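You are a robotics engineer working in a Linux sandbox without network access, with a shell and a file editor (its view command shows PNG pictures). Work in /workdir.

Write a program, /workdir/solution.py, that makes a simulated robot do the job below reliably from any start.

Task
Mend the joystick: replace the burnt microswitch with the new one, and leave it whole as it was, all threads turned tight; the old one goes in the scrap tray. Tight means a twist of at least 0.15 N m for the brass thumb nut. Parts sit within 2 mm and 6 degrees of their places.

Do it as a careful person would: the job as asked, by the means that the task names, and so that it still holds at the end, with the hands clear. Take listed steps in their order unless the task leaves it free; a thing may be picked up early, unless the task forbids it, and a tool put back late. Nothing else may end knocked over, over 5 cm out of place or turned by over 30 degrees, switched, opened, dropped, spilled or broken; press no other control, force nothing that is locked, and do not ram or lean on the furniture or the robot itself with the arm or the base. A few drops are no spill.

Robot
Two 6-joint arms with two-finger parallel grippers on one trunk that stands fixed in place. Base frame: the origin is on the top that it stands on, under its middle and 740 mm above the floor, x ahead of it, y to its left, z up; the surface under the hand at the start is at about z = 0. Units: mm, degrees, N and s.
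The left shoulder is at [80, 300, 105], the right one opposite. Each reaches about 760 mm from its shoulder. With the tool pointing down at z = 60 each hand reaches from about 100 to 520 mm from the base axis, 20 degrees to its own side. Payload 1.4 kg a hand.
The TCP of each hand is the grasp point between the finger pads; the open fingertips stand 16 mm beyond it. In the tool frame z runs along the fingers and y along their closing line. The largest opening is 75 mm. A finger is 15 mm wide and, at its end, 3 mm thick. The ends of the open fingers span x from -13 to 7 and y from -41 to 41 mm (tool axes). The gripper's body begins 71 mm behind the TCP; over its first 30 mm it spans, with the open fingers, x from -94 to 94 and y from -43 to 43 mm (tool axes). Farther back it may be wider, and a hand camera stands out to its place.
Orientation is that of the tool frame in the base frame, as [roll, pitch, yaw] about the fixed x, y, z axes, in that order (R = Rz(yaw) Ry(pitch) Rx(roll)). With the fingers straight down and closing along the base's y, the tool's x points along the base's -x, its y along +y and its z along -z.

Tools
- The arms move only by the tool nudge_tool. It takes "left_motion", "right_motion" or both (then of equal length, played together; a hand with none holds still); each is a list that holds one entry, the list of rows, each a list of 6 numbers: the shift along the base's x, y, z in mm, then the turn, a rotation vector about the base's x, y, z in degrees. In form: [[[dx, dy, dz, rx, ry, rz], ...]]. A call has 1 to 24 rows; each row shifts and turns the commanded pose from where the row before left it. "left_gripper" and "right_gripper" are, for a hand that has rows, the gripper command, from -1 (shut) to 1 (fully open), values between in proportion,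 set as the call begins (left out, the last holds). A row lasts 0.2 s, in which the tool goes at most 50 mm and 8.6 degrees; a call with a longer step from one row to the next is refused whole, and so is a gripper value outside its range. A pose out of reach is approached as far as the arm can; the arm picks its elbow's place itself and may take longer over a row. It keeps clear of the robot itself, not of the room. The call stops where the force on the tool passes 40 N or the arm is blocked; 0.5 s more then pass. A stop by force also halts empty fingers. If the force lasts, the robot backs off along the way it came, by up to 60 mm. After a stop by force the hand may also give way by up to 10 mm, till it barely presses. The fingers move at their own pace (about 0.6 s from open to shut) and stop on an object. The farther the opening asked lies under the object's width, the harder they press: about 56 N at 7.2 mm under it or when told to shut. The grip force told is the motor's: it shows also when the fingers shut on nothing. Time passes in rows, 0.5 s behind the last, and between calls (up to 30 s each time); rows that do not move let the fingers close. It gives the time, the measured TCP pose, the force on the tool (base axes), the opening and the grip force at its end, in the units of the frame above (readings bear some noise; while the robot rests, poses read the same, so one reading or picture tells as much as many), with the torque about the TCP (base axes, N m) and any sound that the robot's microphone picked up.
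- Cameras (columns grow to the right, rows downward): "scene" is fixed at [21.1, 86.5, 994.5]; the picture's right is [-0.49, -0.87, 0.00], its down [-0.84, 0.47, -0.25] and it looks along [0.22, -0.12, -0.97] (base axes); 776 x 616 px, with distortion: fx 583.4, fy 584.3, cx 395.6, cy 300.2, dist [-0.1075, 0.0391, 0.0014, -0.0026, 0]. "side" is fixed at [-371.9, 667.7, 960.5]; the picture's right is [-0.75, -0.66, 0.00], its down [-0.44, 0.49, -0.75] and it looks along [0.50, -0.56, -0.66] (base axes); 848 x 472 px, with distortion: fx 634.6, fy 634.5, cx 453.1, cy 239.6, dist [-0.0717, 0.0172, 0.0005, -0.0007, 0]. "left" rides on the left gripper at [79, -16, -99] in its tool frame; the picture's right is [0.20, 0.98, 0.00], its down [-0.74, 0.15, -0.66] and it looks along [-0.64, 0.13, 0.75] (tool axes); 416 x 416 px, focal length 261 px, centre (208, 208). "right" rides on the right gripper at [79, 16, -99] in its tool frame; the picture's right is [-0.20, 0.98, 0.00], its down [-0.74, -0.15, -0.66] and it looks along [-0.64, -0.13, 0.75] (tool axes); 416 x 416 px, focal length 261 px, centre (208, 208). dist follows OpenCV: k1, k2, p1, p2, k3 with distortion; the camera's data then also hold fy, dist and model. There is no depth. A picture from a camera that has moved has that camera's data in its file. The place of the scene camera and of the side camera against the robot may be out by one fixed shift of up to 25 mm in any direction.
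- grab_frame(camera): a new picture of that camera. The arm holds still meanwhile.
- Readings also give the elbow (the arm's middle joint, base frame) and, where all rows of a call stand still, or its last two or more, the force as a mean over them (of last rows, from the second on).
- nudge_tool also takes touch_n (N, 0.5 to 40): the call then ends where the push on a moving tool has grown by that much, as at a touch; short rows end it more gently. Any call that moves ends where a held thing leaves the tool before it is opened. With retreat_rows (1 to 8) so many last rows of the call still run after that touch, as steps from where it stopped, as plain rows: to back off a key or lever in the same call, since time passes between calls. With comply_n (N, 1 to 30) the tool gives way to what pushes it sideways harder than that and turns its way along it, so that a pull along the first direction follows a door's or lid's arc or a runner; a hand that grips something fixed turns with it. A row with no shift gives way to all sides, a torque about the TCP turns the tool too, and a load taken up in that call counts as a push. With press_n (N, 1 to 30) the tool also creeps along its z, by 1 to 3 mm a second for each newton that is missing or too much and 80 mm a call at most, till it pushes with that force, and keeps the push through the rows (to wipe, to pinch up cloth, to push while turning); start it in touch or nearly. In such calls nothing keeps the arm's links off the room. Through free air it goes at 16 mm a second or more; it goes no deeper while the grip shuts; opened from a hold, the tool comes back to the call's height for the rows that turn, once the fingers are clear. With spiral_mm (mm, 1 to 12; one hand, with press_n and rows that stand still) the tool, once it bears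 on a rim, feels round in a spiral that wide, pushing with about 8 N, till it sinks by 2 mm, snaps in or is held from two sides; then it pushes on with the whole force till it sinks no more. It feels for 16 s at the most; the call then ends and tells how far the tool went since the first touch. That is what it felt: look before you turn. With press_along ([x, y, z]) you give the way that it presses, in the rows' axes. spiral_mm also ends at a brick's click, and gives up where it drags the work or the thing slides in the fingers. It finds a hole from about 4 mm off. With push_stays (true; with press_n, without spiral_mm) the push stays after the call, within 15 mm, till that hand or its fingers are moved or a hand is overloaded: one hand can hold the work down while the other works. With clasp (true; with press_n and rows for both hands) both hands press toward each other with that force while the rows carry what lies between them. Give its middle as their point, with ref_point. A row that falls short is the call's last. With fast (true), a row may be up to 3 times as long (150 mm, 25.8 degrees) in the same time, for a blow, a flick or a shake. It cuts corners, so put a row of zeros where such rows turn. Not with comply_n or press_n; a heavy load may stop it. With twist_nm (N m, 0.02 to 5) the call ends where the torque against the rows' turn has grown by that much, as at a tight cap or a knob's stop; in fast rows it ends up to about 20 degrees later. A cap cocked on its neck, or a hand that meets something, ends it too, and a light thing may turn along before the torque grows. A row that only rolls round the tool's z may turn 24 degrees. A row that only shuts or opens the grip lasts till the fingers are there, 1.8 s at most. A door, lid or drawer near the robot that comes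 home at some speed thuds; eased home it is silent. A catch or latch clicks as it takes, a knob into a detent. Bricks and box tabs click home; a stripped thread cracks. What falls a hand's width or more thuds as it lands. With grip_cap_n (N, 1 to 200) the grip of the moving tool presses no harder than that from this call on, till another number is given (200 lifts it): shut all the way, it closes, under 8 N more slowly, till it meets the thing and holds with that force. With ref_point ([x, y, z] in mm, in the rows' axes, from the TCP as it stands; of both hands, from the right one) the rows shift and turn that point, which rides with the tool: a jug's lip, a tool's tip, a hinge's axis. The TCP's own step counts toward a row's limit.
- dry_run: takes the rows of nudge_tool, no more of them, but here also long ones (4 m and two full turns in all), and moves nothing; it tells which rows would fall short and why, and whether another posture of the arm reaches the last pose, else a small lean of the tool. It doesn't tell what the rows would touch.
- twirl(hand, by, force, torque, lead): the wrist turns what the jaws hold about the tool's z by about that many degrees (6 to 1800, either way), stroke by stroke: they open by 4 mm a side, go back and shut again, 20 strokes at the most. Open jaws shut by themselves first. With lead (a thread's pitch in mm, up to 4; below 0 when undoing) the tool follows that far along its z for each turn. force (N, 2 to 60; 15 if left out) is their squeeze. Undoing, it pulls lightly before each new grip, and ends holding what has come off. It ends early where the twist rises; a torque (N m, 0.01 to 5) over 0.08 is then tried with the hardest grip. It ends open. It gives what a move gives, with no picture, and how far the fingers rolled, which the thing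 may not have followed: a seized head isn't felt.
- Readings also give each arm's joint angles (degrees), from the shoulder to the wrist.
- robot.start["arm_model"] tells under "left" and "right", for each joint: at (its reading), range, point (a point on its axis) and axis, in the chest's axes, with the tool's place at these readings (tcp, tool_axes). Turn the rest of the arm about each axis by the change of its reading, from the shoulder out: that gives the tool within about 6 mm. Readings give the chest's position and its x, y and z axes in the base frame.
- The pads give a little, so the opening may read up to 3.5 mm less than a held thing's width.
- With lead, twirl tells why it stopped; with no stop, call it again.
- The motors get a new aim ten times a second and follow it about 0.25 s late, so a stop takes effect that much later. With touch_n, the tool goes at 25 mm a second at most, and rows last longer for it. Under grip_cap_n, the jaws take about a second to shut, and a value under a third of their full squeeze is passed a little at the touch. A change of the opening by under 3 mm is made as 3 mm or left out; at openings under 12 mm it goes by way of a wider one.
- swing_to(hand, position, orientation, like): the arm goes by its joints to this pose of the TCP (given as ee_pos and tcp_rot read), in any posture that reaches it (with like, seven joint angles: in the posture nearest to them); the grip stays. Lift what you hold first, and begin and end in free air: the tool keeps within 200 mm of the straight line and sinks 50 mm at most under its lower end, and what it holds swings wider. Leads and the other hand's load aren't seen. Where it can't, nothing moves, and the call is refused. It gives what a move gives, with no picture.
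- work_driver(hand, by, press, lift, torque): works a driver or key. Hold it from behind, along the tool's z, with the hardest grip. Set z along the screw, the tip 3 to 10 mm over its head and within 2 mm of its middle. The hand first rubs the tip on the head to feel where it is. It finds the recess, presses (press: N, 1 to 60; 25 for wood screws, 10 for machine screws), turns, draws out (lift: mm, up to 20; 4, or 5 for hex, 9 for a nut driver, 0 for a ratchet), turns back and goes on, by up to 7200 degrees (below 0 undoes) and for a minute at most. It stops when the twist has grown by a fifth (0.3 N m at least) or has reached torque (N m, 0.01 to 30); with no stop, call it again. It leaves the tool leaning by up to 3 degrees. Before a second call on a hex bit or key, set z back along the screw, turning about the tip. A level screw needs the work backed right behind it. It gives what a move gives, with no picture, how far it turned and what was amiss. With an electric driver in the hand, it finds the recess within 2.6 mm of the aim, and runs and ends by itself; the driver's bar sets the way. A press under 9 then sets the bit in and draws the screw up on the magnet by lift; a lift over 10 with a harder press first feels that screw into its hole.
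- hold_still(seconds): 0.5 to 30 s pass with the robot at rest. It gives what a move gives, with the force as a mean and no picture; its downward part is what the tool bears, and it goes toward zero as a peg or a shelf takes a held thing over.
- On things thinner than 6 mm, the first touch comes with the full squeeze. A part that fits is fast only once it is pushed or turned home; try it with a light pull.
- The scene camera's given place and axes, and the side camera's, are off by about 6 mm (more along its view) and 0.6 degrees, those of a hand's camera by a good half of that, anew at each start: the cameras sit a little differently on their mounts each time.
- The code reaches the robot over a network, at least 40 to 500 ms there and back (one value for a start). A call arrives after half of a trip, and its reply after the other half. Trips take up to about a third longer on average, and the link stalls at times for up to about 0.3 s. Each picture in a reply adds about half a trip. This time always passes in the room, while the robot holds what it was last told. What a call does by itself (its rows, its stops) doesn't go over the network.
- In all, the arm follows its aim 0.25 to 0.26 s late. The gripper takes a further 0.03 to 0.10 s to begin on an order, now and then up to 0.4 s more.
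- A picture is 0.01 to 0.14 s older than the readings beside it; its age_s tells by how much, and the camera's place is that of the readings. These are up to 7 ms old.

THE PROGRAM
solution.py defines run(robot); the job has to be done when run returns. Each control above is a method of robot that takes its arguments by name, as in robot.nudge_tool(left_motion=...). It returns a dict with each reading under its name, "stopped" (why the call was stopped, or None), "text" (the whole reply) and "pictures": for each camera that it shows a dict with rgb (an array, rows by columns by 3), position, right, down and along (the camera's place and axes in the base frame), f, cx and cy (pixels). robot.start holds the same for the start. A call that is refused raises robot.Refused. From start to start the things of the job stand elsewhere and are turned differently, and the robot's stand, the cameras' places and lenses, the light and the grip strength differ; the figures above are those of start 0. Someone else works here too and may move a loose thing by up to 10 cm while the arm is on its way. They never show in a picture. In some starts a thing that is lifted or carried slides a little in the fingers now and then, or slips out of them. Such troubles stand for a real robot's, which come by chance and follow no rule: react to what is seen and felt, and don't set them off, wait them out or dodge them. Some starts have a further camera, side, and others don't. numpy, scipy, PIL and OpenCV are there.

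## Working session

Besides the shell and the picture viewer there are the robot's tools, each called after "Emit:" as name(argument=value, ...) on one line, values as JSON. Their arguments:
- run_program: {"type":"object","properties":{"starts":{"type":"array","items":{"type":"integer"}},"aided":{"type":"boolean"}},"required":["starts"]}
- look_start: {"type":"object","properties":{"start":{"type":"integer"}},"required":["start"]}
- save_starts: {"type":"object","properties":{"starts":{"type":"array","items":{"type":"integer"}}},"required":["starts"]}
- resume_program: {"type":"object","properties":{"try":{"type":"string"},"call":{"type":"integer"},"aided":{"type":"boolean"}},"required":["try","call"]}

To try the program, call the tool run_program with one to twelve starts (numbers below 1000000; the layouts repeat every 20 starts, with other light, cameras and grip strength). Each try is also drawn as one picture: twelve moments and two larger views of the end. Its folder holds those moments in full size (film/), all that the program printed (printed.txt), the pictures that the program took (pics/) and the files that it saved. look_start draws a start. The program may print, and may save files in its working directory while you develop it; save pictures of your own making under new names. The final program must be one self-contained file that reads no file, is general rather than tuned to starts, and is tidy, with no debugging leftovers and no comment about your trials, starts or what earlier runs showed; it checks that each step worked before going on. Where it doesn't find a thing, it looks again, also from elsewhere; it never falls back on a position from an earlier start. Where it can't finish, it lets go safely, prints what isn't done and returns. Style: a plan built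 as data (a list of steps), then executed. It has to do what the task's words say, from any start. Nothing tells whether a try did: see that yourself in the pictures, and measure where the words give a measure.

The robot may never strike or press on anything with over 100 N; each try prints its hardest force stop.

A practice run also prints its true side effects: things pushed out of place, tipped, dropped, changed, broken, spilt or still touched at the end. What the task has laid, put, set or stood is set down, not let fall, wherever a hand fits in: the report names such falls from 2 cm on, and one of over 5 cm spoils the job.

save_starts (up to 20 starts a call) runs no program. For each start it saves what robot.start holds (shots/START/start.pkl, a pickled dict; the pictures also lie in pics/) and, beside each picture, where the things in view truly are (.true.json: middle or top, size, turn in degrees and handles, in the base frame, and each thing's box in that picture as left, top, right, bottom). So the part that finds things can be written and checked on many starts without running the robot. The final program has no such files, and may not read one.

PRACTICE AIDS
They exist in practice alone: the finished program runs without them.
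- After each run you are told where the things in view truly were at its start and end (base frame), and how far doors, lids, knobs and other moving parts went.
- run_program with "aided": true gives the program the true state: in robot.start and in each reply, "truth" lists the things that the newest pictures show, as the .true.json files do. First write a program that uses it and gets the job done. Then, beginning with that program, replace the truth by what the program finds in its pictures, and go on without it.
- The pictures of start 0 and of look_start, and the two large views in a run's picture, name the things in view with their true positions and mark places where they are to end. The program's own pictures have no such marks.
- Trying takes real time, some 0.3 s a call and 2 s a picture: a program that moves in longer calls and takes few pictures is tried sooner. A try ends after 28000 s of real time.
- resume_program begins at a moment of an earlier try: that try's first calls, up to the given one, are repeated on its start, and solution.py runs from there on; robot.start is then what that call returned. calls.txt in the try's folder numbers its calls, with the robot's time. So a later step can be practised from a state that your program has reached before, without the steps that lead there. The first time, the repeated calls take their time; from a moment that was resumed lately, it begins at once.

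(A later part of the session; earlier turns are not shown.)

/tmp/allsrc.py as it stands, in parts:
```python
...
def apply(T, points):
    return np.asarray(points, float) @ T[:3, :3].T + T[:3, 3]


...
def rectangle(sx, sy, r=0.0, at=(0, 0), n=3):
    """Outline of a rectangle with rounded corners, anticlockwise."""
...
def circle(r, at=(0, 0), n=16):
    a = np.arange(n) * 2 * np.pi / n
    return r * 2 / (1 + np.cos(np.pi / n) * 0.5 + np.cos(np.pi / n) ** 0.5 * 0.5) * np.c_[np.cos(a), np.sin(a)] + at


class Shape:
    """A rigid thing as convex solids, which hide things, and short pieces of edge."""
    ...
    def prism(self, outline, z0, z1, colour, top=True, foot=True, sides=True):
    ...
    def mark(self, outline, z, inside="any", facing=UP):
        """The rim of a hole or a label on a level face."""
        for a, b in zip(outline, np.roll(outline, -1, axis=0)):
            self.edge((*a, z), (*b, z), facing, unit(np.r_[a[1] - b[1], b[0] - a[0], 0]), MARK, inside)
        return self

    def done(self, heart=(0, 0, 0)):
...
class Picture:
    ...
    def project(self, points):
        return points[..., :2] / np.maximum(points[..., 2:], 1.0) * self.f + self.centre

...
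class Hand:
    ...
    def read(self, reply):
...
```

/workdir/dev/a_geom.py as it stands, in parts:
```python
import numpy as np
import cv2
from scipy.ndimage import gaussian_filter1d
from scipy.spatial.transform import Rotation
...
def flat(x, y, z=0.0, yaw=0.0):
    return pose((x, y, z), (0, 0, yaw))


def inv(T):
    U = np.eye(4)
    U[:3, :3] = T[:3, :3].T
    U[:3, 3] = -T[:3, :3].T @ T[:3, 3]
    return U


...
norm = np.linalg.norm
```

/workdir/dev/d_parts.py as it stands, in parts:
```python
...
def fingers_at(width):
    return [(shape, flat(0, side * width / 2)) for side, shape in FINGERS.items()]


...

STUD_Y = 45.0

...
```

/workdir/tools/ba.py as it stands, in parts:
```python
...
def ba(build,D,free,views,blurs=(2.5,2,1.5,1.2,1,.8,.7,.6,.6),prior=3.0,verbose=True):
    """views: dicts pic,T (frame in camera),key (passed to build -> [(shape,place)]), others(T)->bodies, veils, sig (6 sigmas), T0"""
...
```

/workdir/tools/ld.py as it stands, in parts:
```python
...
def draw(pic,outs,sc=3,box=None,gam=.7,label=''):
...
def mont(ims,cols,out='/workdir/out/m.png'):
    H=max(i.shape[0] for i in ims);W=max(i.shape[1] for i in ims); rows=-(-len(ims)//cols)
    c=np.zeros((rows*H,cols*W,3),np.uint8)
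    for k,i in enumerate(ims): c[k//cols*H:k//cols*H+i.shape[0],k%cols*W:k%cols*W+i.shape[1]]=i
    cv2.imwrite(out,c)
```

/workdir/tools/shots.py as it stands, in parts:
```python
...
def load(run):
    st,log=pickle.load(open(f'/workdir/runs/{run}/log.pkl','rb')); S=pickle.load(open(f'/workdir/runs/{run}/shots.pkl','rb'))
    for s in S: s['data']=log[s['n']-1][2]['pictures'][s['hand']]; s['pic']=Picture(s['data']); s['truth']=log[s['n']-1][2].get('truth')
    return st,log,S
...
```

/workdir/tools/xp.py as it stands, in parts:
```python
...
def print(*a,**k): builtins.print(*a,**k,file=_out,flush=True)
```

```bash
cd /workdir && cat tools/shots.py tools/geo3.py tools/mock.py && ls runs/008_start2 runs/008_start2/pics | head -120 && tail -40 runs/008_start2/dev.txt
```

```text
import sys; sys.path.insert(0,'/workdir/tools')
from ld import *
def load(run):
    st,log=pickle.load(open(f'/workdir/runs/{run}/log.pkl','rb')); S=pickle.load(open(f'/workdir/runs/{run}/shots.pkl','rb'))
    for s in S: s['data']=log[s['n']-1][2]['pictures'][s['hand']]; s['pic']=Picture(s['data']); s['truth']=log[s['n']-1][2].get('truth')
    return st,log,S
if __name__=='__main__':
    st,log,S=load(sys.argv[1]); sc=float(sys.argv[3]); box=eval(sys.argv[4])
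    sel=[s for s in S if s['tag'] in sys.argv[5:] or str(s['n']) in sys.argv[5:]]
    mont([draw(s['pic'],[],sc,box,label=f"{s['tag']} {s['n']}") for s in sel],int(sys.argv[2]))
import sys; sys.path.insert(0,'/workdir/tools')
from shots import *
from ba import ba
st,log,S=load('008_start2')
D=dict(sr=3,sz=128,br=5,bz=97.6,ar=10,az=96,cr=6,cz=108,hz=87.2,wz=97.6,wx=28,wy=16,wc=25,wr=1.5,lx=14,ly=7,lox=0,loy=0,hx=11,hy=5,hr=1.7,tx0=-5,tx1=5,ty=13,tz0=3,tz1=7,vx0=-11,vx1=10,vy0=-11,vy1=-10.3,vz0=3,vz1=7,ux=5,uw=4,uy=-10,ny=45)
def switch(d,c):
    s=Shape(3); z=d.wz-87.6
    s.prism(rectangle(d.wx,d.wy,d.wr,n=1),0,z,c)
    s.mark(rectangle(d.lx,d.ly,at=(d.lox,d.loy)),z,'white' if c=='black' else 'black')
    for k in (1,-1): s.mark(circle(d.hr,(k*d.hx,k*d.hy),6),z)
    for x in (d.tx0,d.tx1): s.prism(rectangle(.8,d.ty-8,at=(x,(d.ty+8)/2)),d.tz0,d.tz1,'brass')
    s.prism(rectangle(d.vx1-d.vx0,d.vy1-d.vy0,at=((d.vx0+d.vx1)/2,(d.vy0+d.vy1)/2)),d.vz0,d.vz1,'any')
    s.prism(rectangle(d.uw,-8-d.uy,at=(d.ux,(d.uy-8)/2)),3.5,6.5,'red')
    return s.done()
def build(D,key):
    d=type('d',(),D)
    s=Shape(4).prism(rectangle(100,150),10,18,'grey')
    for k in (1,-1):
        s.prism(rectangle(60,5,at=(0,k*62.5)),18,75,'grey',top=False)
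        for j in (1,-1): s.prism(circle(4,(j*20,k*62),8),76.6,78,'grey',foot=False)
        s.prism(circle(d.br,(0,k*d.ny),12),87.6,d.bz,'white')
        s.prism(circle(d.sr,(0,k*d.ny),8),d.bz,d.sz,'any',foot=False)
    s.prism(rectangle(65,135),75,76.6,'grey',top=False,sides=False)
    s.prism(rectangle(70.4,106.4,2,n=2),76.6,d.hz,'white')
    s.prism(circle(d.ar),87.6,d.az,'black').prism(circle(d.cr,n=12),d.az,d.cz,'black',foot=False)
    out=[(s.done(),pose((0,0,-100)))]
    for a in range(4): out.append((switch(d,'brown' if a==1 else 'black'),pose((0,0,-100))@flat(0,0,87.6,90*a)@flat(0,d.wc)))
    return out
views=[]
for s in S:
    if s['tag']=='open':
        C=inv(s['tool']@s['mount']); T=C@s['things']['joy']@pose((0,0,100)); veil=[(a,inv(s['mount'])@p) for a,p in fingers_at(75)]
        f=fit(s['pic'],build(D,0),T,np.diag([2,2,2,.5,.5,.5])**2,[(BOARD,C@s['things']['board'])],veil); print(f.share,gap(inv(T)@f.T,np.eye(4)))
        views.append(dict(pic=s['pic'],T=f.T,veils=veil,sig=[1,1,1,.3,.3,.3]))
D=ba(build,D,[k for k in D if k not in('wr','vy1')],views,blurs=(2.5,2.5,2,2,1.5,1.2,1,.8,.7,.6,.6),prior=2)
mont([draw(v['pic'],[v['o']],3.6,b) for v,b in zip(views,[(80,120,260,150),(60,80,260,150),(100,0,260,150),(100,80,260,150)])],2)
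import pickle,sys,runpy,numpy as np,os
sys.path.insert(0,'/workdir/tools')
from kin0 import Arm
from scipy.spatial.transform import Rotation as Rot
K=[0,1,3,4,5,6]
class Mock:
    class Refused(Exception): pass
    def __init__(s,n):
        s.start=pickle.load(open(f'/workdir/shots/{n}/start.pkl','rb')); s.r=dict(s.start)
        s.arm={h:Arm(s.start,h) for h in('left','right')}
        s.q={h:s.arm[h].at.copy() for h in s.arm}; s.T={h:s.arm[h].T0.copy() for h in s.arm}
    def nudge_tool(s,**k):
        r=dict(s.r); r['pictures']={}
        for h in s.arm:
            if h+'_motion' in k:
                rows=k[h+'_motion'][0]; assert 1<=len(rows)<=24
                for w in rows:
                    w=np.array(w,float); m=3 if k.get('fast') else 1; assert np.linalg.norm(w[:3])<=50*m and (np.linalg.norm(w[3:])<=8.6*m),w
                    s.T[h][:3,3]+=w[:3]; s.T[h][:3,:3]=Rot.from_rotvec(w[3:],degrees=True).as_matrix()@s.T[h][:3,:3]
                    s.q[h]=s.arm[h].ik(s.T[h],s.q[h])
                r[h+'_ee_pos']=s.T[h][:3,3].round(1).tolist(); r[h+'_tcp_rot']=Rot.from_matrix(s.T[h][:3,:3]).as_euler('xyz',degrees=True).round(1).tolist()
                r[h+'_joint angles']=np.insert(s.q[h],2,0).round(1).tolist()
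        s.r=r; return r
    def grab_frame(s,camera): return {'pictures':{camera:s.start['pictures'][camera]},'text':'taken','stopped':None}
    def __getattr__(s,n): return lambda **k: dict(s.r)
os.environ['MOCK']=sys.argv[1]; os.makedirs('/tmp/mock',exist_ok=True); os.chdir('/tmp/mock')
runpy.run_path('/workdir/solution.py')['run'](Mock(int(sys.argv[1]) if len(sys.argv)>1 else 0))
runs/008_start2:
calls.txt
dev.txt
film
film.png
log.pkl
pics
printed.txt
shots.pkl
solution.py
state_end.pkl
state_gate.pkl
state_guard.pkl
state_link.pkl
state_nuts.pkl

runs/008_start2/pics:
000_left.json
000_left.png
000_right.json
000_right.png
000_scene.json
000_scene.png
000_side.json
000_side.png
004_left.json
004_left.png
006_left.json
006_left.png
009_left.json
009_left.png
011_left.json
011_left.png
014_left.json
014_left.png
019_left.json
019_left.png
032_left.json
032_left.png
045_left.json
045_left.png
048_left.json
048_left.png
052_left.json
052_left.png
055_left.json
055_left.png
059_left.json
059_left.png
065_left.json
065_left.png
069_left.json
069_left.png
072_left.json
072_left.png
074_left.json
074_left.png
076_left.json
076_left.png
079_left.json
079_left.png
084_left.json
084_left.png
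096_left.json
096_left.png
108_left.json
108_left.png
110_left.json
110_left.png
113_left.json
113_left.png
116_left.json
116_left.png
121_left.json
121_left.png
125_left.json
125_left.png
128_left.json
128_left.png
131_left.json
131_left.png
133_left.json
133_left.png
135_left.json
135_left.png
137_left.json
137_left.png
139_left.json
139_left.png
145_left.json
145_left.png
149_left.json
149_left.png
151_left.json
151_left.png
153_left.json
153_left.png
157_left.json
157_left.png
161_left.json
161_left.png
163_left.json
163_left.png
165_left.json
165_left.png
168_left.json
168_left.png
173_left.json
173_left.png
177_left.json
177_left.png
179_left.json
179_left.png
182_left.json
182_left.png
185_left.json
185_left.png
189_left.json
189_left.png
191_left.json
lift #133 miss [-0.17  0.06 -1.75  0.08  0.2  -0.17] F [-1.4  1.1 -1.3] w 55.4 t 268.7
  sight p3 #134 0.68 56 corr [ 0.01  0.26 -0.03 -0.01  0.01  0.03]
held 0.66 [-0.07  0.97  0.19  0.08 -0.37 -0.11] [('link board', [249.0, 90.0, 101.0], -90.0, 0), ('gate plate', [248.0, 90.0, 113.0], -90.0, 0), ('dust guard', [382.0, 147.0, 14.0], -90.0, 0)]
lift #135 miss [-0.05 -0.42 -0.74  0.16  0.27  0.17] F [-1.   0.6 -0.7] w 55.4 t 272.6
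  sight p3 #136 0.72 52 corr [-0.3   0.12  0.09  0.12 -0.01  0.04]
held 0.67 [-0.1   0.08  0.33 -0.05  0.23 -0.02] [('link board', [249.0, 90.0, 101.0], -90.0, 0), ('gate plate', [249.0, 90.0, 145.0], -90.0, 0), ('dust guard', [382.0, 147.0, 14.0], -90.0, 0)]
place [380. 270.  10.] 90.14475991789436
held 0.72 [ 0.14 -0.88 -0.13  0.85 -0.31  0.28]
near #139 miss [-0.05 -0.6   2.02 -0.26 -0.02  0.14] F [-1.  -0.4  0.6] w 55.4 t 279.2
set 0 #140 miss [-0.21 -0.71  0.85 -0.21  0.09 -0.11] F [0.  0.3 1.2] w 55.4 t 280.4
set -2 #141 miss [-0.12 -0.55  0.64 -0.13  0.1  -0.1 ] F [-0.2 -0.3  2.8] w 55.4 t 281.9
set -4 #142 miss [ 0.02 -0.18  0.38 -0.13  0.11 -0.03] F [-1.1 -0.2  4.1] w 55.4 t 283.5
[('gate plate', [382.0, 267.0, 15.0], 0.0, 0)]
[('gate plate', [382.0, 267.0, 15.0], 0.0, 0)]
lies 0.6904173340897901 [380.73 269.77  10.  ] 90.23831063742938
KEPT gate call 147
  sight p0 #151 0.77 116 corr [-0.04  0.54 -0.39  0.21 -0.19 -0.06]
down #153 miss [-0.25 -0.3   0.84  0.05  0.09 -0.42] F [ 0.6 -1.1 -0.4] w 74.9 t 296.1
  sight p1 #154 0.72 98 corr [ 0.31 -0.5   0.22 -0.11 -0.09  0.01]
shut #157 miss [-0.23 -0.1   0.85 -0.06 -0.04  0.17] F [-0.5  0.4  0.1] w 55.0 t 298.9
   grip 24.9
  sight p2 #158 0.73 87 corr [ 0.16 -0.16 -0.09 -0.06  0.08 -0.01]
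lift #159 miss [ 0.18 -0.16  0.27 -0.04 -0.03 -0.03] F [ 0.  -0.2 -0.7] w 55.0 t 300.5
  sight p3 #160 0.83 50 corr [-0.07  0.11  0.02  0.03  0.04  0.04]
held 0.75 [-0.09 -0.81 -0.01  0.6  -0.61  0.02] [('link board', [249.0, 89.0, 108.0], -90.0, 0), ('gate plate', [382.0, 267.0, 15.0], 0.0, 0), ('dust guard', [382.0, 147.0, 14.0], -90.0, 0)]
lift #161 miss [ 0.42 -0.35 -0.21 -0.11  0.    0.03] F [0.3 0.7 0.6] w 55.0 t 304.7
  sight p3 #162 0.9 37 corr [-0.14 -0.1   0.28  0.04  0.04 -0.08]
held 0.71 [ 0.05  0.73  0.03 -0.39  0.04 -0.04] [('link board', [249.0, 89.0, 145.0], -90.0, 0), ('gate plate', [382.0, 267.0, 15.0], 0.0, 0), ('dust guard', [382.0, 147.0, 14.0], -90.0, 0)]
place [380.  15.  10.] -0.002412842645248695
held 0.78 [ 0.06 -0.47  0.12  0.25  0.07  0.15]
near #165 miss [0.21 1.57 1.77 0.15 0.3  0.14] F [-0.5  0.3  0.1] w 55.0 t 309.3
set 0 #166 miss [ 1.34 -0.11  2.52 -0.07 -0.03  0.13] F [ 0.2  1.1 -0.1] w 55.0 t 310.5
set -2 #167 miss [ 3.34 -2.11  2.08 -0.5  -0.53  0.09] F [0.8 0.1 0.1] w 55.0 t 312.1
set -4 #168 miss [ 3.55 -2.17 -0.54 -0.6  -0.63  0.1 ] F [ 1.  -0.6  4. ] w 55.0 t 314.1
[('link board', [385.0, 12.0, 13.0], -90.0, 0)]
[('link board', [384.0, 12.0, 13.0], -90.0, 0)]
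lies 0.8152686395355884 [383.04  13.5   10.  ] 0.057662297136561326
KEPT link call 173
[('microswitch', [83.0, 101.0, 5.0], -78.0, 0), ('microswitch', [249.0, 64.0, 93.0], -180.0, 0), ('microswitch', [274.0, 90.0, 93.0], -90.0, 0), ('microswitch', [248.0, 115.0, 93.0], 0.0, 0), ('burnt microswitch', [222.0, 90.0, 93.0], 90.0, 0)]
KEPT end call 183
```

View /workdir/start0/pics/000_scene.png

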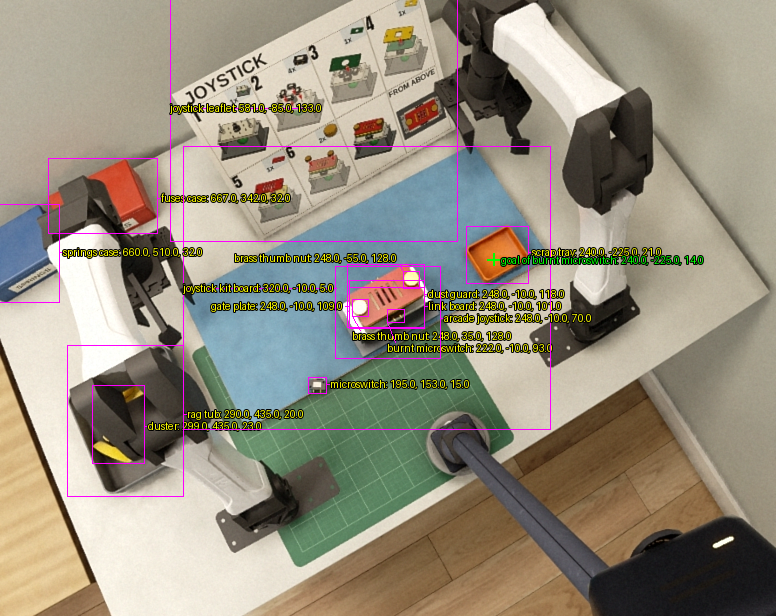

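```bash
cd /workdir && python3 tools/shots.py 008_start2 2 2.2 "(0,0,416,330)" open
```

```text
(no output)
```

View /workdir/out/m.png

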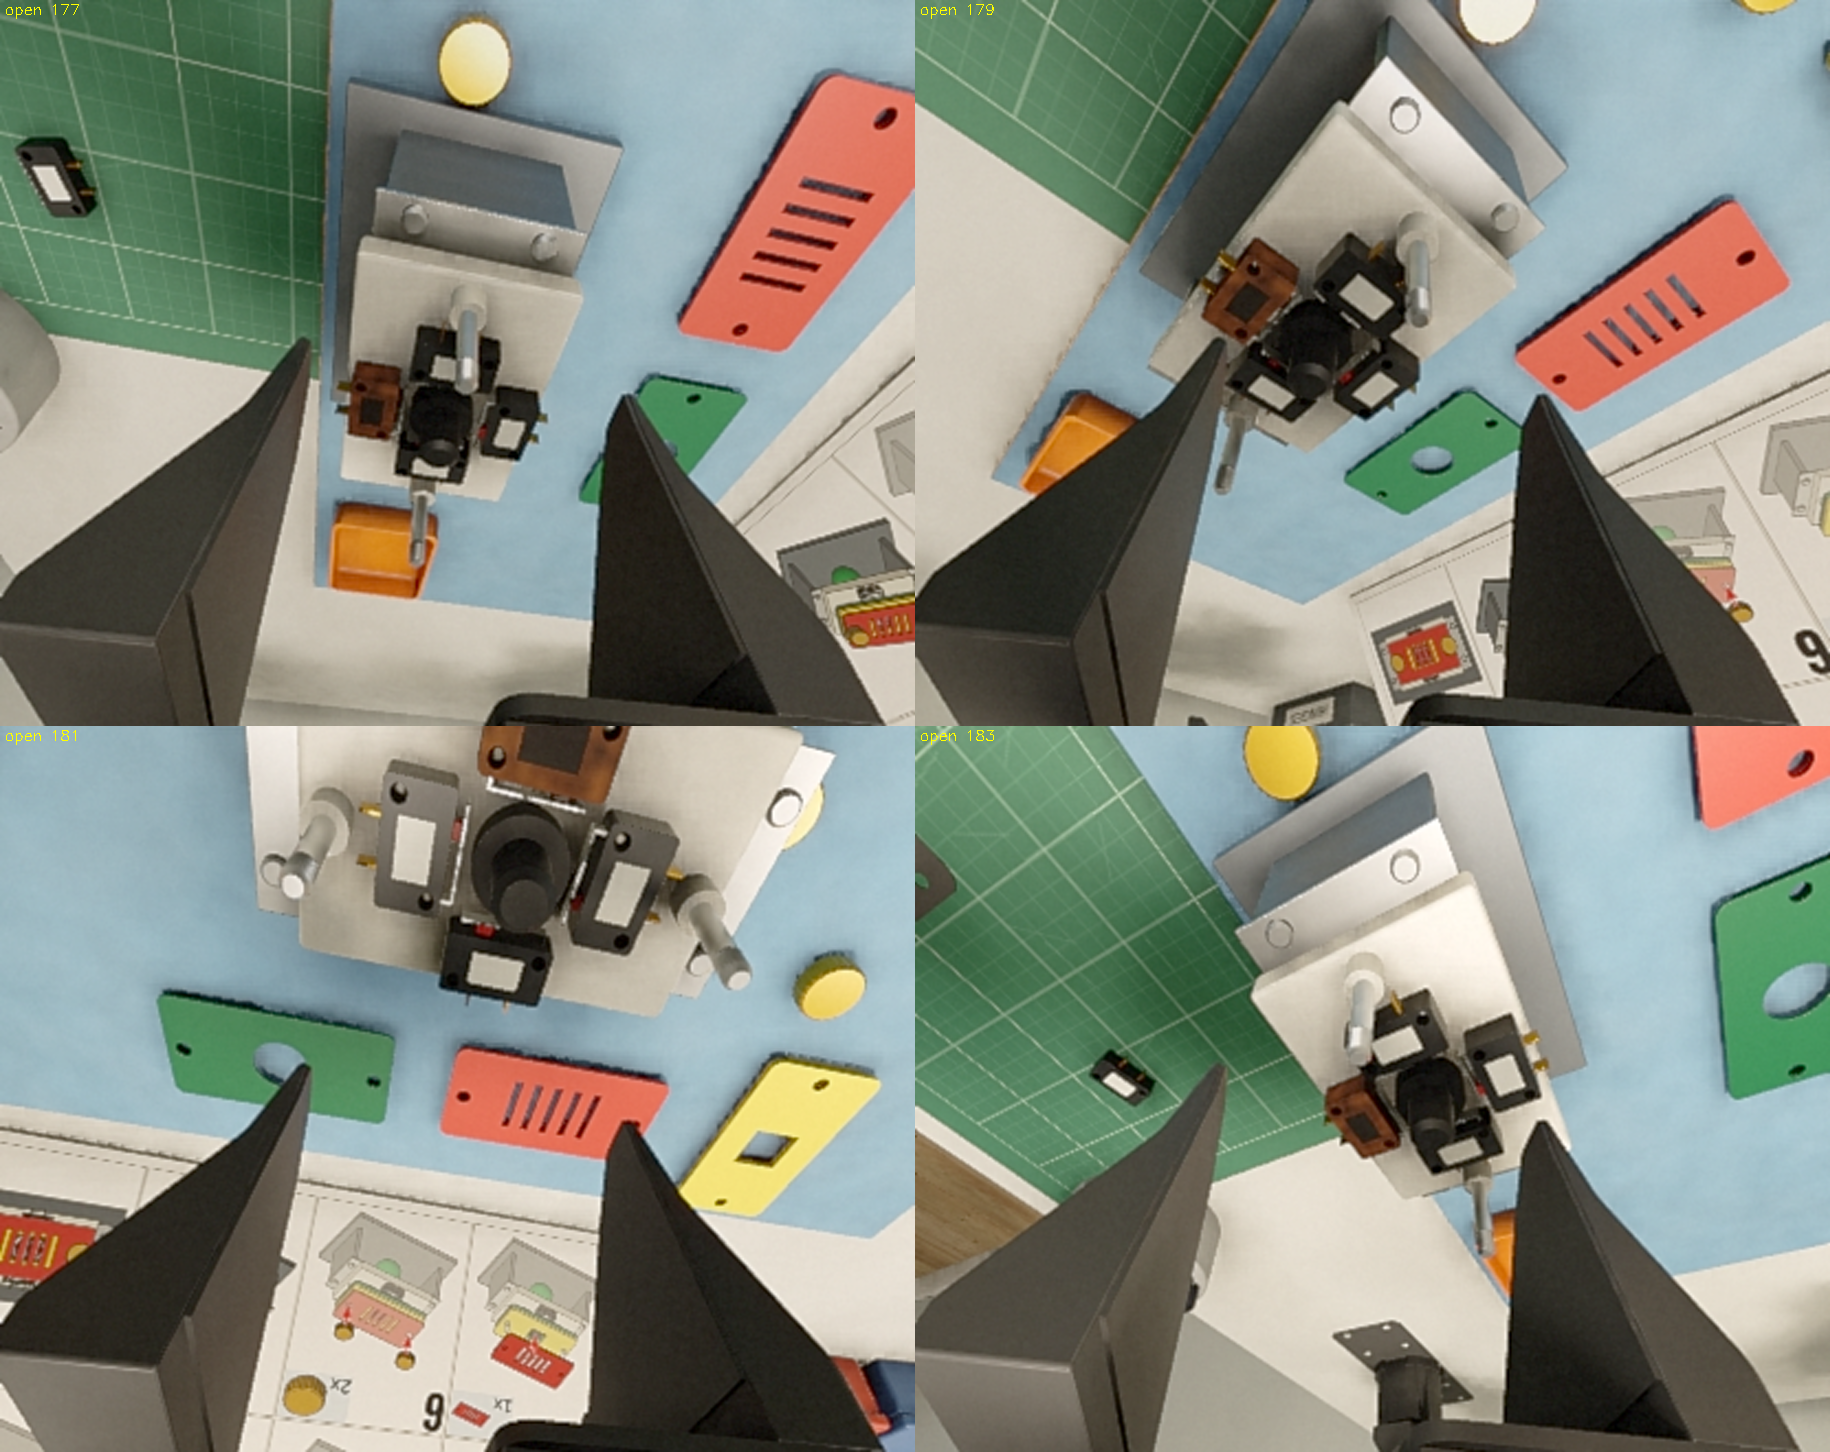

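```bash
cd /workdir && cp -r dev dev_v1 && python3 - <<'E'
import re
s=open('dev/d_parts.py').read()
s=s[:s.index('STUD_Y = 45.0')]
s+='''# Heights in the joystick, from its underside.
HOUSING_TOP, LINK_SEAT, GATE_SEAT, GUARD_SEAT, NUT_SEAT, STUD_TOP = 77.6, 87.6, 94.6, 103.6, 111.6, 118.5
STUD_Y, PEG_HEIGHT, PITCH = 45.0, 9.0, 1.0
SWITCH_SEATS = [flat(0, 0, HOUSING_TOP, yaw) @ flat(0, 25) for yaw in (0, 90, 180, 270)]
BOARD_TOP, TRAY_FLOOR = 10.0, 4.0


@dataclass(eq=False)
class Kind:
    """A kind of thing. Its frame lies in the middle of its underside, and it is gripped across its x."""
    shape: Shape
    size: tuple = ()
    colour: str = "any"
    label: tuple = ()            # size of a white patch in the middle of its top
    symmetry: float = 180        # the turn after which it looks the same; 0 if it is round
    leans: tuple = ()            # of the tool that grips it, the best first
    room: float = 14             # how much wider than it the jaws open


def joystick_kind():
    s = Shape().prism(rectangle(100, 150), 0, 8, "grey")
    for k in (1, -1):
        s.prism(rectangle(60, 5, at=(0, k * 62.5)), 8, 65, "grey", top=False)
        for j in (1, -1):
            s.prism(circle(4, (j * 20, k * 62), 8), 66.6, 68, "grey", foot=False)
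        s.prism(circle(5.6, (0, k * STUD_Y), 12), HOUSING_TOP, LINK_SEAT, "white", foot=False)
        s.prism(circle(2.9, (0, k * STUD_Y), 8), LINK_SEAT, STUD_TOP - 0.5, "any", foot=False)
    s.prism(rectangle(65, 135), 65, 66.6, "grey", top=False, sides=False)
    s.prism(rectangle(70.4, 106.4, 2, n=2), 66.6, HOUSING_TOP - 1, "white")
    s.prism(circle(11.5), HOUSING_TOP, 86.3, "black").prism(circle(6, n=12), 86.3, 103, "black", foot=False)
    return Kind(s.done((0, 0, 90)), (70, 106, HOUSING_TOP), "white")


def plate_kind(colour, height, windows):
    s = Shape().prism(rectangle(56, 106, 4.5), 5, height, colour)
    for k in (1, -1):
        s.prism(rectangle(40, 14, at=(0, k * 46)), 0, 5, colour, top=False)
        s.mark(circle(3.75, (0, k * STUD_Y), 8), height)
    for window in windows:
        s.mark(window, height)
    return Kind(s.done((0, 0, height - 1)), (56, 106, height), colour, leans=(10, 18, 26))


def switch_kind(colour, label):
    s = Shape(3).prism(rectangle(28, 16, 1.5, n=1), 0, 10, colour)
    s.prism(rectangle(13.5, 8.4), 10, 10.02, label, foot=False, sides=False)
    for k in (1, -1):
        s.mark(circle(2, (k * 10.6, k * 4.5), 6), 10)
    for x in (-6, 5):
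        s.prism(rectangle(0.8, 5, at=(x, 10.5)), 3, 7, "brass")
    s.prism(rectangle(21, 0.7, at=(-0.5, -10.8)), 3, 7, "any").prism(rectangle(4, 2, at=(5, -9)), 3.5, 6.5, "red")
    return Kind(s.done((0, 0, 8)), (28, 16, 10), colour, (13, 8) if label == "white" else (), 360, (14, 22, 6), 10)


def tray_kind():
    s = Shape().prism(rectangle(90, 70, 7), 0, TRAY_FLOOR, "orange", top=False, sides=False)
    for k in (1, -1):
        s.prism(rectangle(80, 3, at=(0, k * 33.5)), 0, 22, "orange", foot=False, sides=False)
        s.prism(rectangle(3, 60, at=(k * 43.5, 0)), 0, 22, "orange", foot=False, sides=False)
    return Kind(s.done((0, 0, 15)), (90, 70, 22), "orange")


JOYSTICK, TRAY = joystick_kind(), tray_kind()
GUARD = plate_kind("red", 8, [rectangle(30, 3.8, at=(0, k * 10)) for k in range(-2, 3)])
GATE = plate_kind("yellow", 9, [rectangle(22, 22)])
LINK = plate_kind("green", 7, [circle(13)])
SWITCH, BURNT_SWITCH = switch_kind("black", "white"), switch_kind("brown", "black")
NUT = Kind(Shape().prism(circle(12), 3, 12.5, "brass", foot=False).done((0, 0, 10)), (24, 24, 12.5), "brass",
           symmetry=0, leans=(0,), room=16)
STAND = Kind(Shape().prism(circle(26, n=8), 0, 900, "any").prism(circle(52, n=8), 0, 25, "any")
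             .prism(circle(55, (60, 300), 8), 0, 150, "any").prism(circle(55, (60, -300), 8), 0, 150, "any").done())


def slab(sx, sy, height, colour):
    return Kind(Shape(20).prism(rectangle(sx, sy), 0, height, colour).done(), (sx, sy, height), colour)


'''
open('dev/d_parts.py','w').write(s)
s=open('dev/a_geom.py').read()
s=s.replace('import numpy as np\nimport cv2\n','from dataclasses import dataclass\n\nimport cv2\nimport numpy as np\nfrom scipy.linalg import block_diag\n')
open('dev/a_geom.py','w').write(s)
E
cat > tools/geo4.py <<'E'
import sys; sys.path.insert(0,'/workdir/tools')
from shots import *
from ba import ba
st,log,S=load('008_start2')
ims=[]
for name,kind,D in (('gate',GATE,dict(a=22,b=22,hr=3.75,hy=45,ox=0,oy=0)),('link',LINK,dict(r=13,hr=3.75,hy=45,ox=0,oy=0))):
    def build(D,key):
        d=type('d',(),D); h=kind.size[2]
        s=Shape(4).prism(rectangle(56,106,4.5),5,h,kind.colour)
        for k in (1,-1): s.prism(rectangle(40,14,at=(0,k*46)),0,5,kind.colour,top=False); s.mark(circle(d.hr,(0,k*d.hy),8),h)
        s.mark(rectangle(d.a,d.b,at=(d.ox,d.oy)) if name=='gate' else circle(d.r,(d.ox,d.oy)),h)
        return [(s.done(),np.eye(4))]
    views=[]
    for s in S:
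        if s['tag'] in('put2','top','put0') and s['things'][name][2,3]<40 and norm(s['things'][name][:2,3]-s['tool'][:2,3])<70:
            C=inv(s['tool']@s['mount']); T=C@s['things'][name]; veil=[(a,inv(s['mount'])@p) for a,p in fingers_at(s['width'])]
            f=fit(s['pic'],build(D,0),T,np.diag([2,2,2,.5,.5,.5])**2,[],veil); print(s['tag'],f.share)
            views.append(dict(pic=s['pic'],T=f.T,veils=veil,sig=[1,1,1,.3,.3,.3]))
    D=ba(build,D,list(D),views,blurs=(4,3,2.5,2,1.5,1.2,1,.8,.7,.6,.6),prior=2)
    ims+=[draw(v['pic'],[v['o']],1.6,(40,0,340,330)) for v in views]
mont(ims,3)
E
python3 tools/geo4.py
```

```text
put0 0.6961101620779556
put2 0.7226382035419249
top 0.8004922936199967
a=23.79(0.15) b=23.92(0.17) hr=3.68(0.09) hy=45.90(0.13) ox=0.00(0.09) oy=0.51(0.13)
share [0.82 0.85 0.89] rms 0.35773525031813685
put0 0.7853510591140531
put2 0.8334567935774255
top 0.9086753151536494
r=13.10(0.07) hr=3.79(0.08) hy=45.53(0.12) ox=0.04(0.11) oy=0.30(0.14)
share [0.81 0.83 0.91] rms 0.31054284165641666
```

View /workdir/out/m.png

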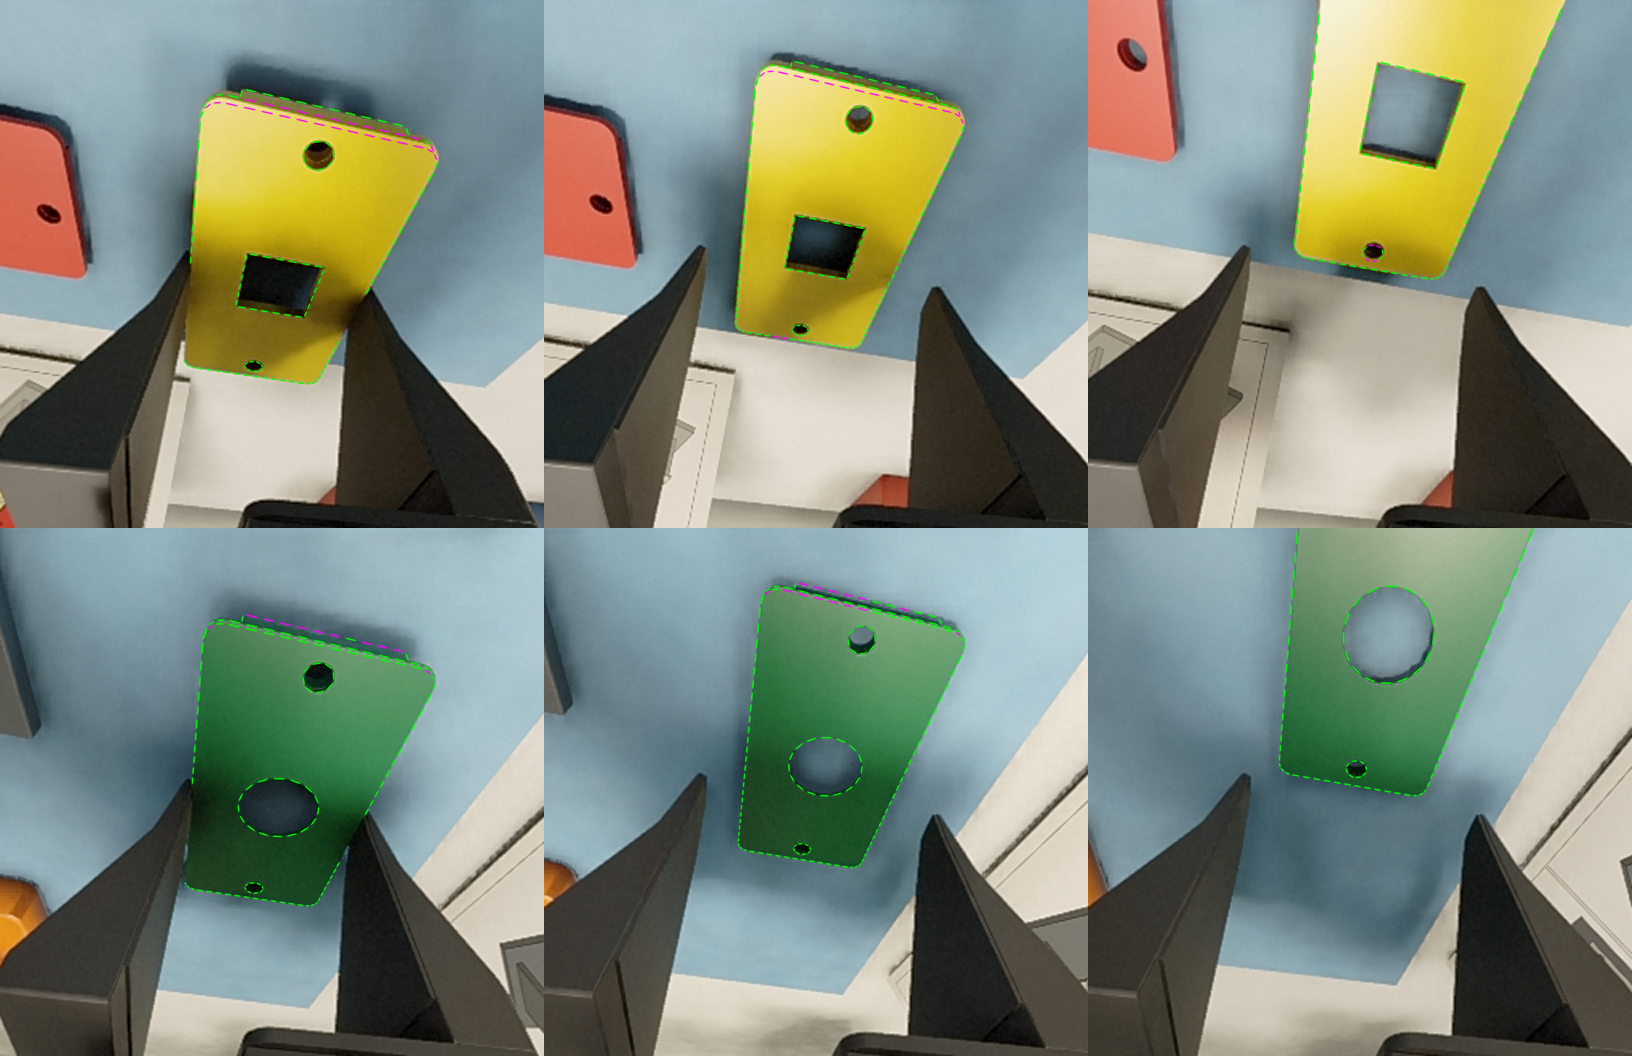

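```bash
cd /workdir && cat > tools/geo4.py <<'E'
import sys; sys.path.insert(0,'/workdir/tools')
from shots import *
from ba import ba
S=load('008_start2')[2]+load('008_start19')[2]
ims=[]
for name,kind in (('guard',GUARD),('gate',GATE),('link',LINK)):
    D=dict(hr=3.75,L=106,W=56,z0=5,fy=53,fx=40,r=4.5,a={'gate':24,'link':13,'guard':30}[name],b=3.8,p=10)
    def build(D,key):
        d=type('d',(),D); h=kind.size[2]
        s=Shape(3).prism(rectangle(d.W,d.L,d.r),d.z0,h,kind.colour)
        for k in (1,-1): s.prism(rectangle(d.fx,14,at=(0,k*(d.fy-7))),0,d.z0,kind.colour,top=False); s.mark(circle(d.hr,(0,k*45),12),h)
        for w in {'gate':[rectangle(d.a,d.a)],'link':[circle(d.a)],'guard':[rectangle(d.a,d.b,at=(0,k*d.p)) for k in range(-2,3)]}[name]: s.mark(w,h)
        return [(s.done(),np.eye(4))]
    views=[]
    for s in S:
        if s['tag'] in('put2','top','put0','p3') and (s['things'][name][2,3]<40 or s['things'][name][2,3]>130) and norm(s['things'][name][:2,3]-s['tool'][:2,3])<70:
            C=inv(s['tool']@s['mount']); T=C@s['things'][name]; veil=[(a,inv(s['mount'])@p) for a,p in fingers_at(s['width'])]
            f=fit(s['pic'],build(D,0),T,np.diag([2,2,2,.5,.5,.5])**2,[],veil); print(s['tag'],round(f.share,2),end='; ')
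            views.append(dict(pic=s['pic'],T=f.T,veils=veil,sig=[1,1,1,.3,.3,.3]))
    D=ba(build,D,[k for k in D if k!='r' and (name=='guard' or k not in 'bp')],views,blurs=(1.5,1.2,1,.8,.7,.6,.6,.6),prior=1)
    for v in views[:2]:
        p=v['pic'].project(apply(v['T'],[(0,50,5),(0,-50,5)])); p=p[np.argmin(p[:,1])]
        ims+=[draw(v['pic'],[],5,(p[0]-80,p[1]-30,160,66))]
mont(ims,2)
E
python3 tools/geo4.py
```

```text
p3 0.81; put0 0.83; put2 0.84; top 0.92; p3 0.82; put0 0.83; put2 0.85; top 0.92; hr=3.71(0.04) L=105.87(0.14) W=55.94(0.10) z0=7.92(0.13) fy=51.90(0.08) fx=40.15(0.24) a=30.03(0.11) b=3.93(0.04) p=10.00(0.02)
share [0.88 0.91 0.92 0.92 0.9  0.92 0.91 0.92] rms 0.19112980940151403
p3 0.74; put0 0.76; put2 0.78; top 0.92; p3 0.79; put0 0.83; put2 0.8; top 0.92; hr=3.63(0.04) L=105.96(0.15) W=55.99(0.11) z0=5.30(0.18) fy=51.94(0.08) fx=39.94(0.30) a=23.83(0.07)
share [0.85 0.87 0.85 0.92 0.89 0.9  0.87 0.92] rms 0.19851554689747758
p3 0.74; put0 0.78; put2 0.83; top 0.9; p3 0.72; hr=3.74(0.05) L=105.91(0.18) W=55.91(0.13) z0=3.34(0.18) fy=51.58(0.14) fx=40.00(1.00) a=13.04(0.05)
share [0.84 0.87 0.89 0.91 0.8 ] rms 0.2609158684133914
```

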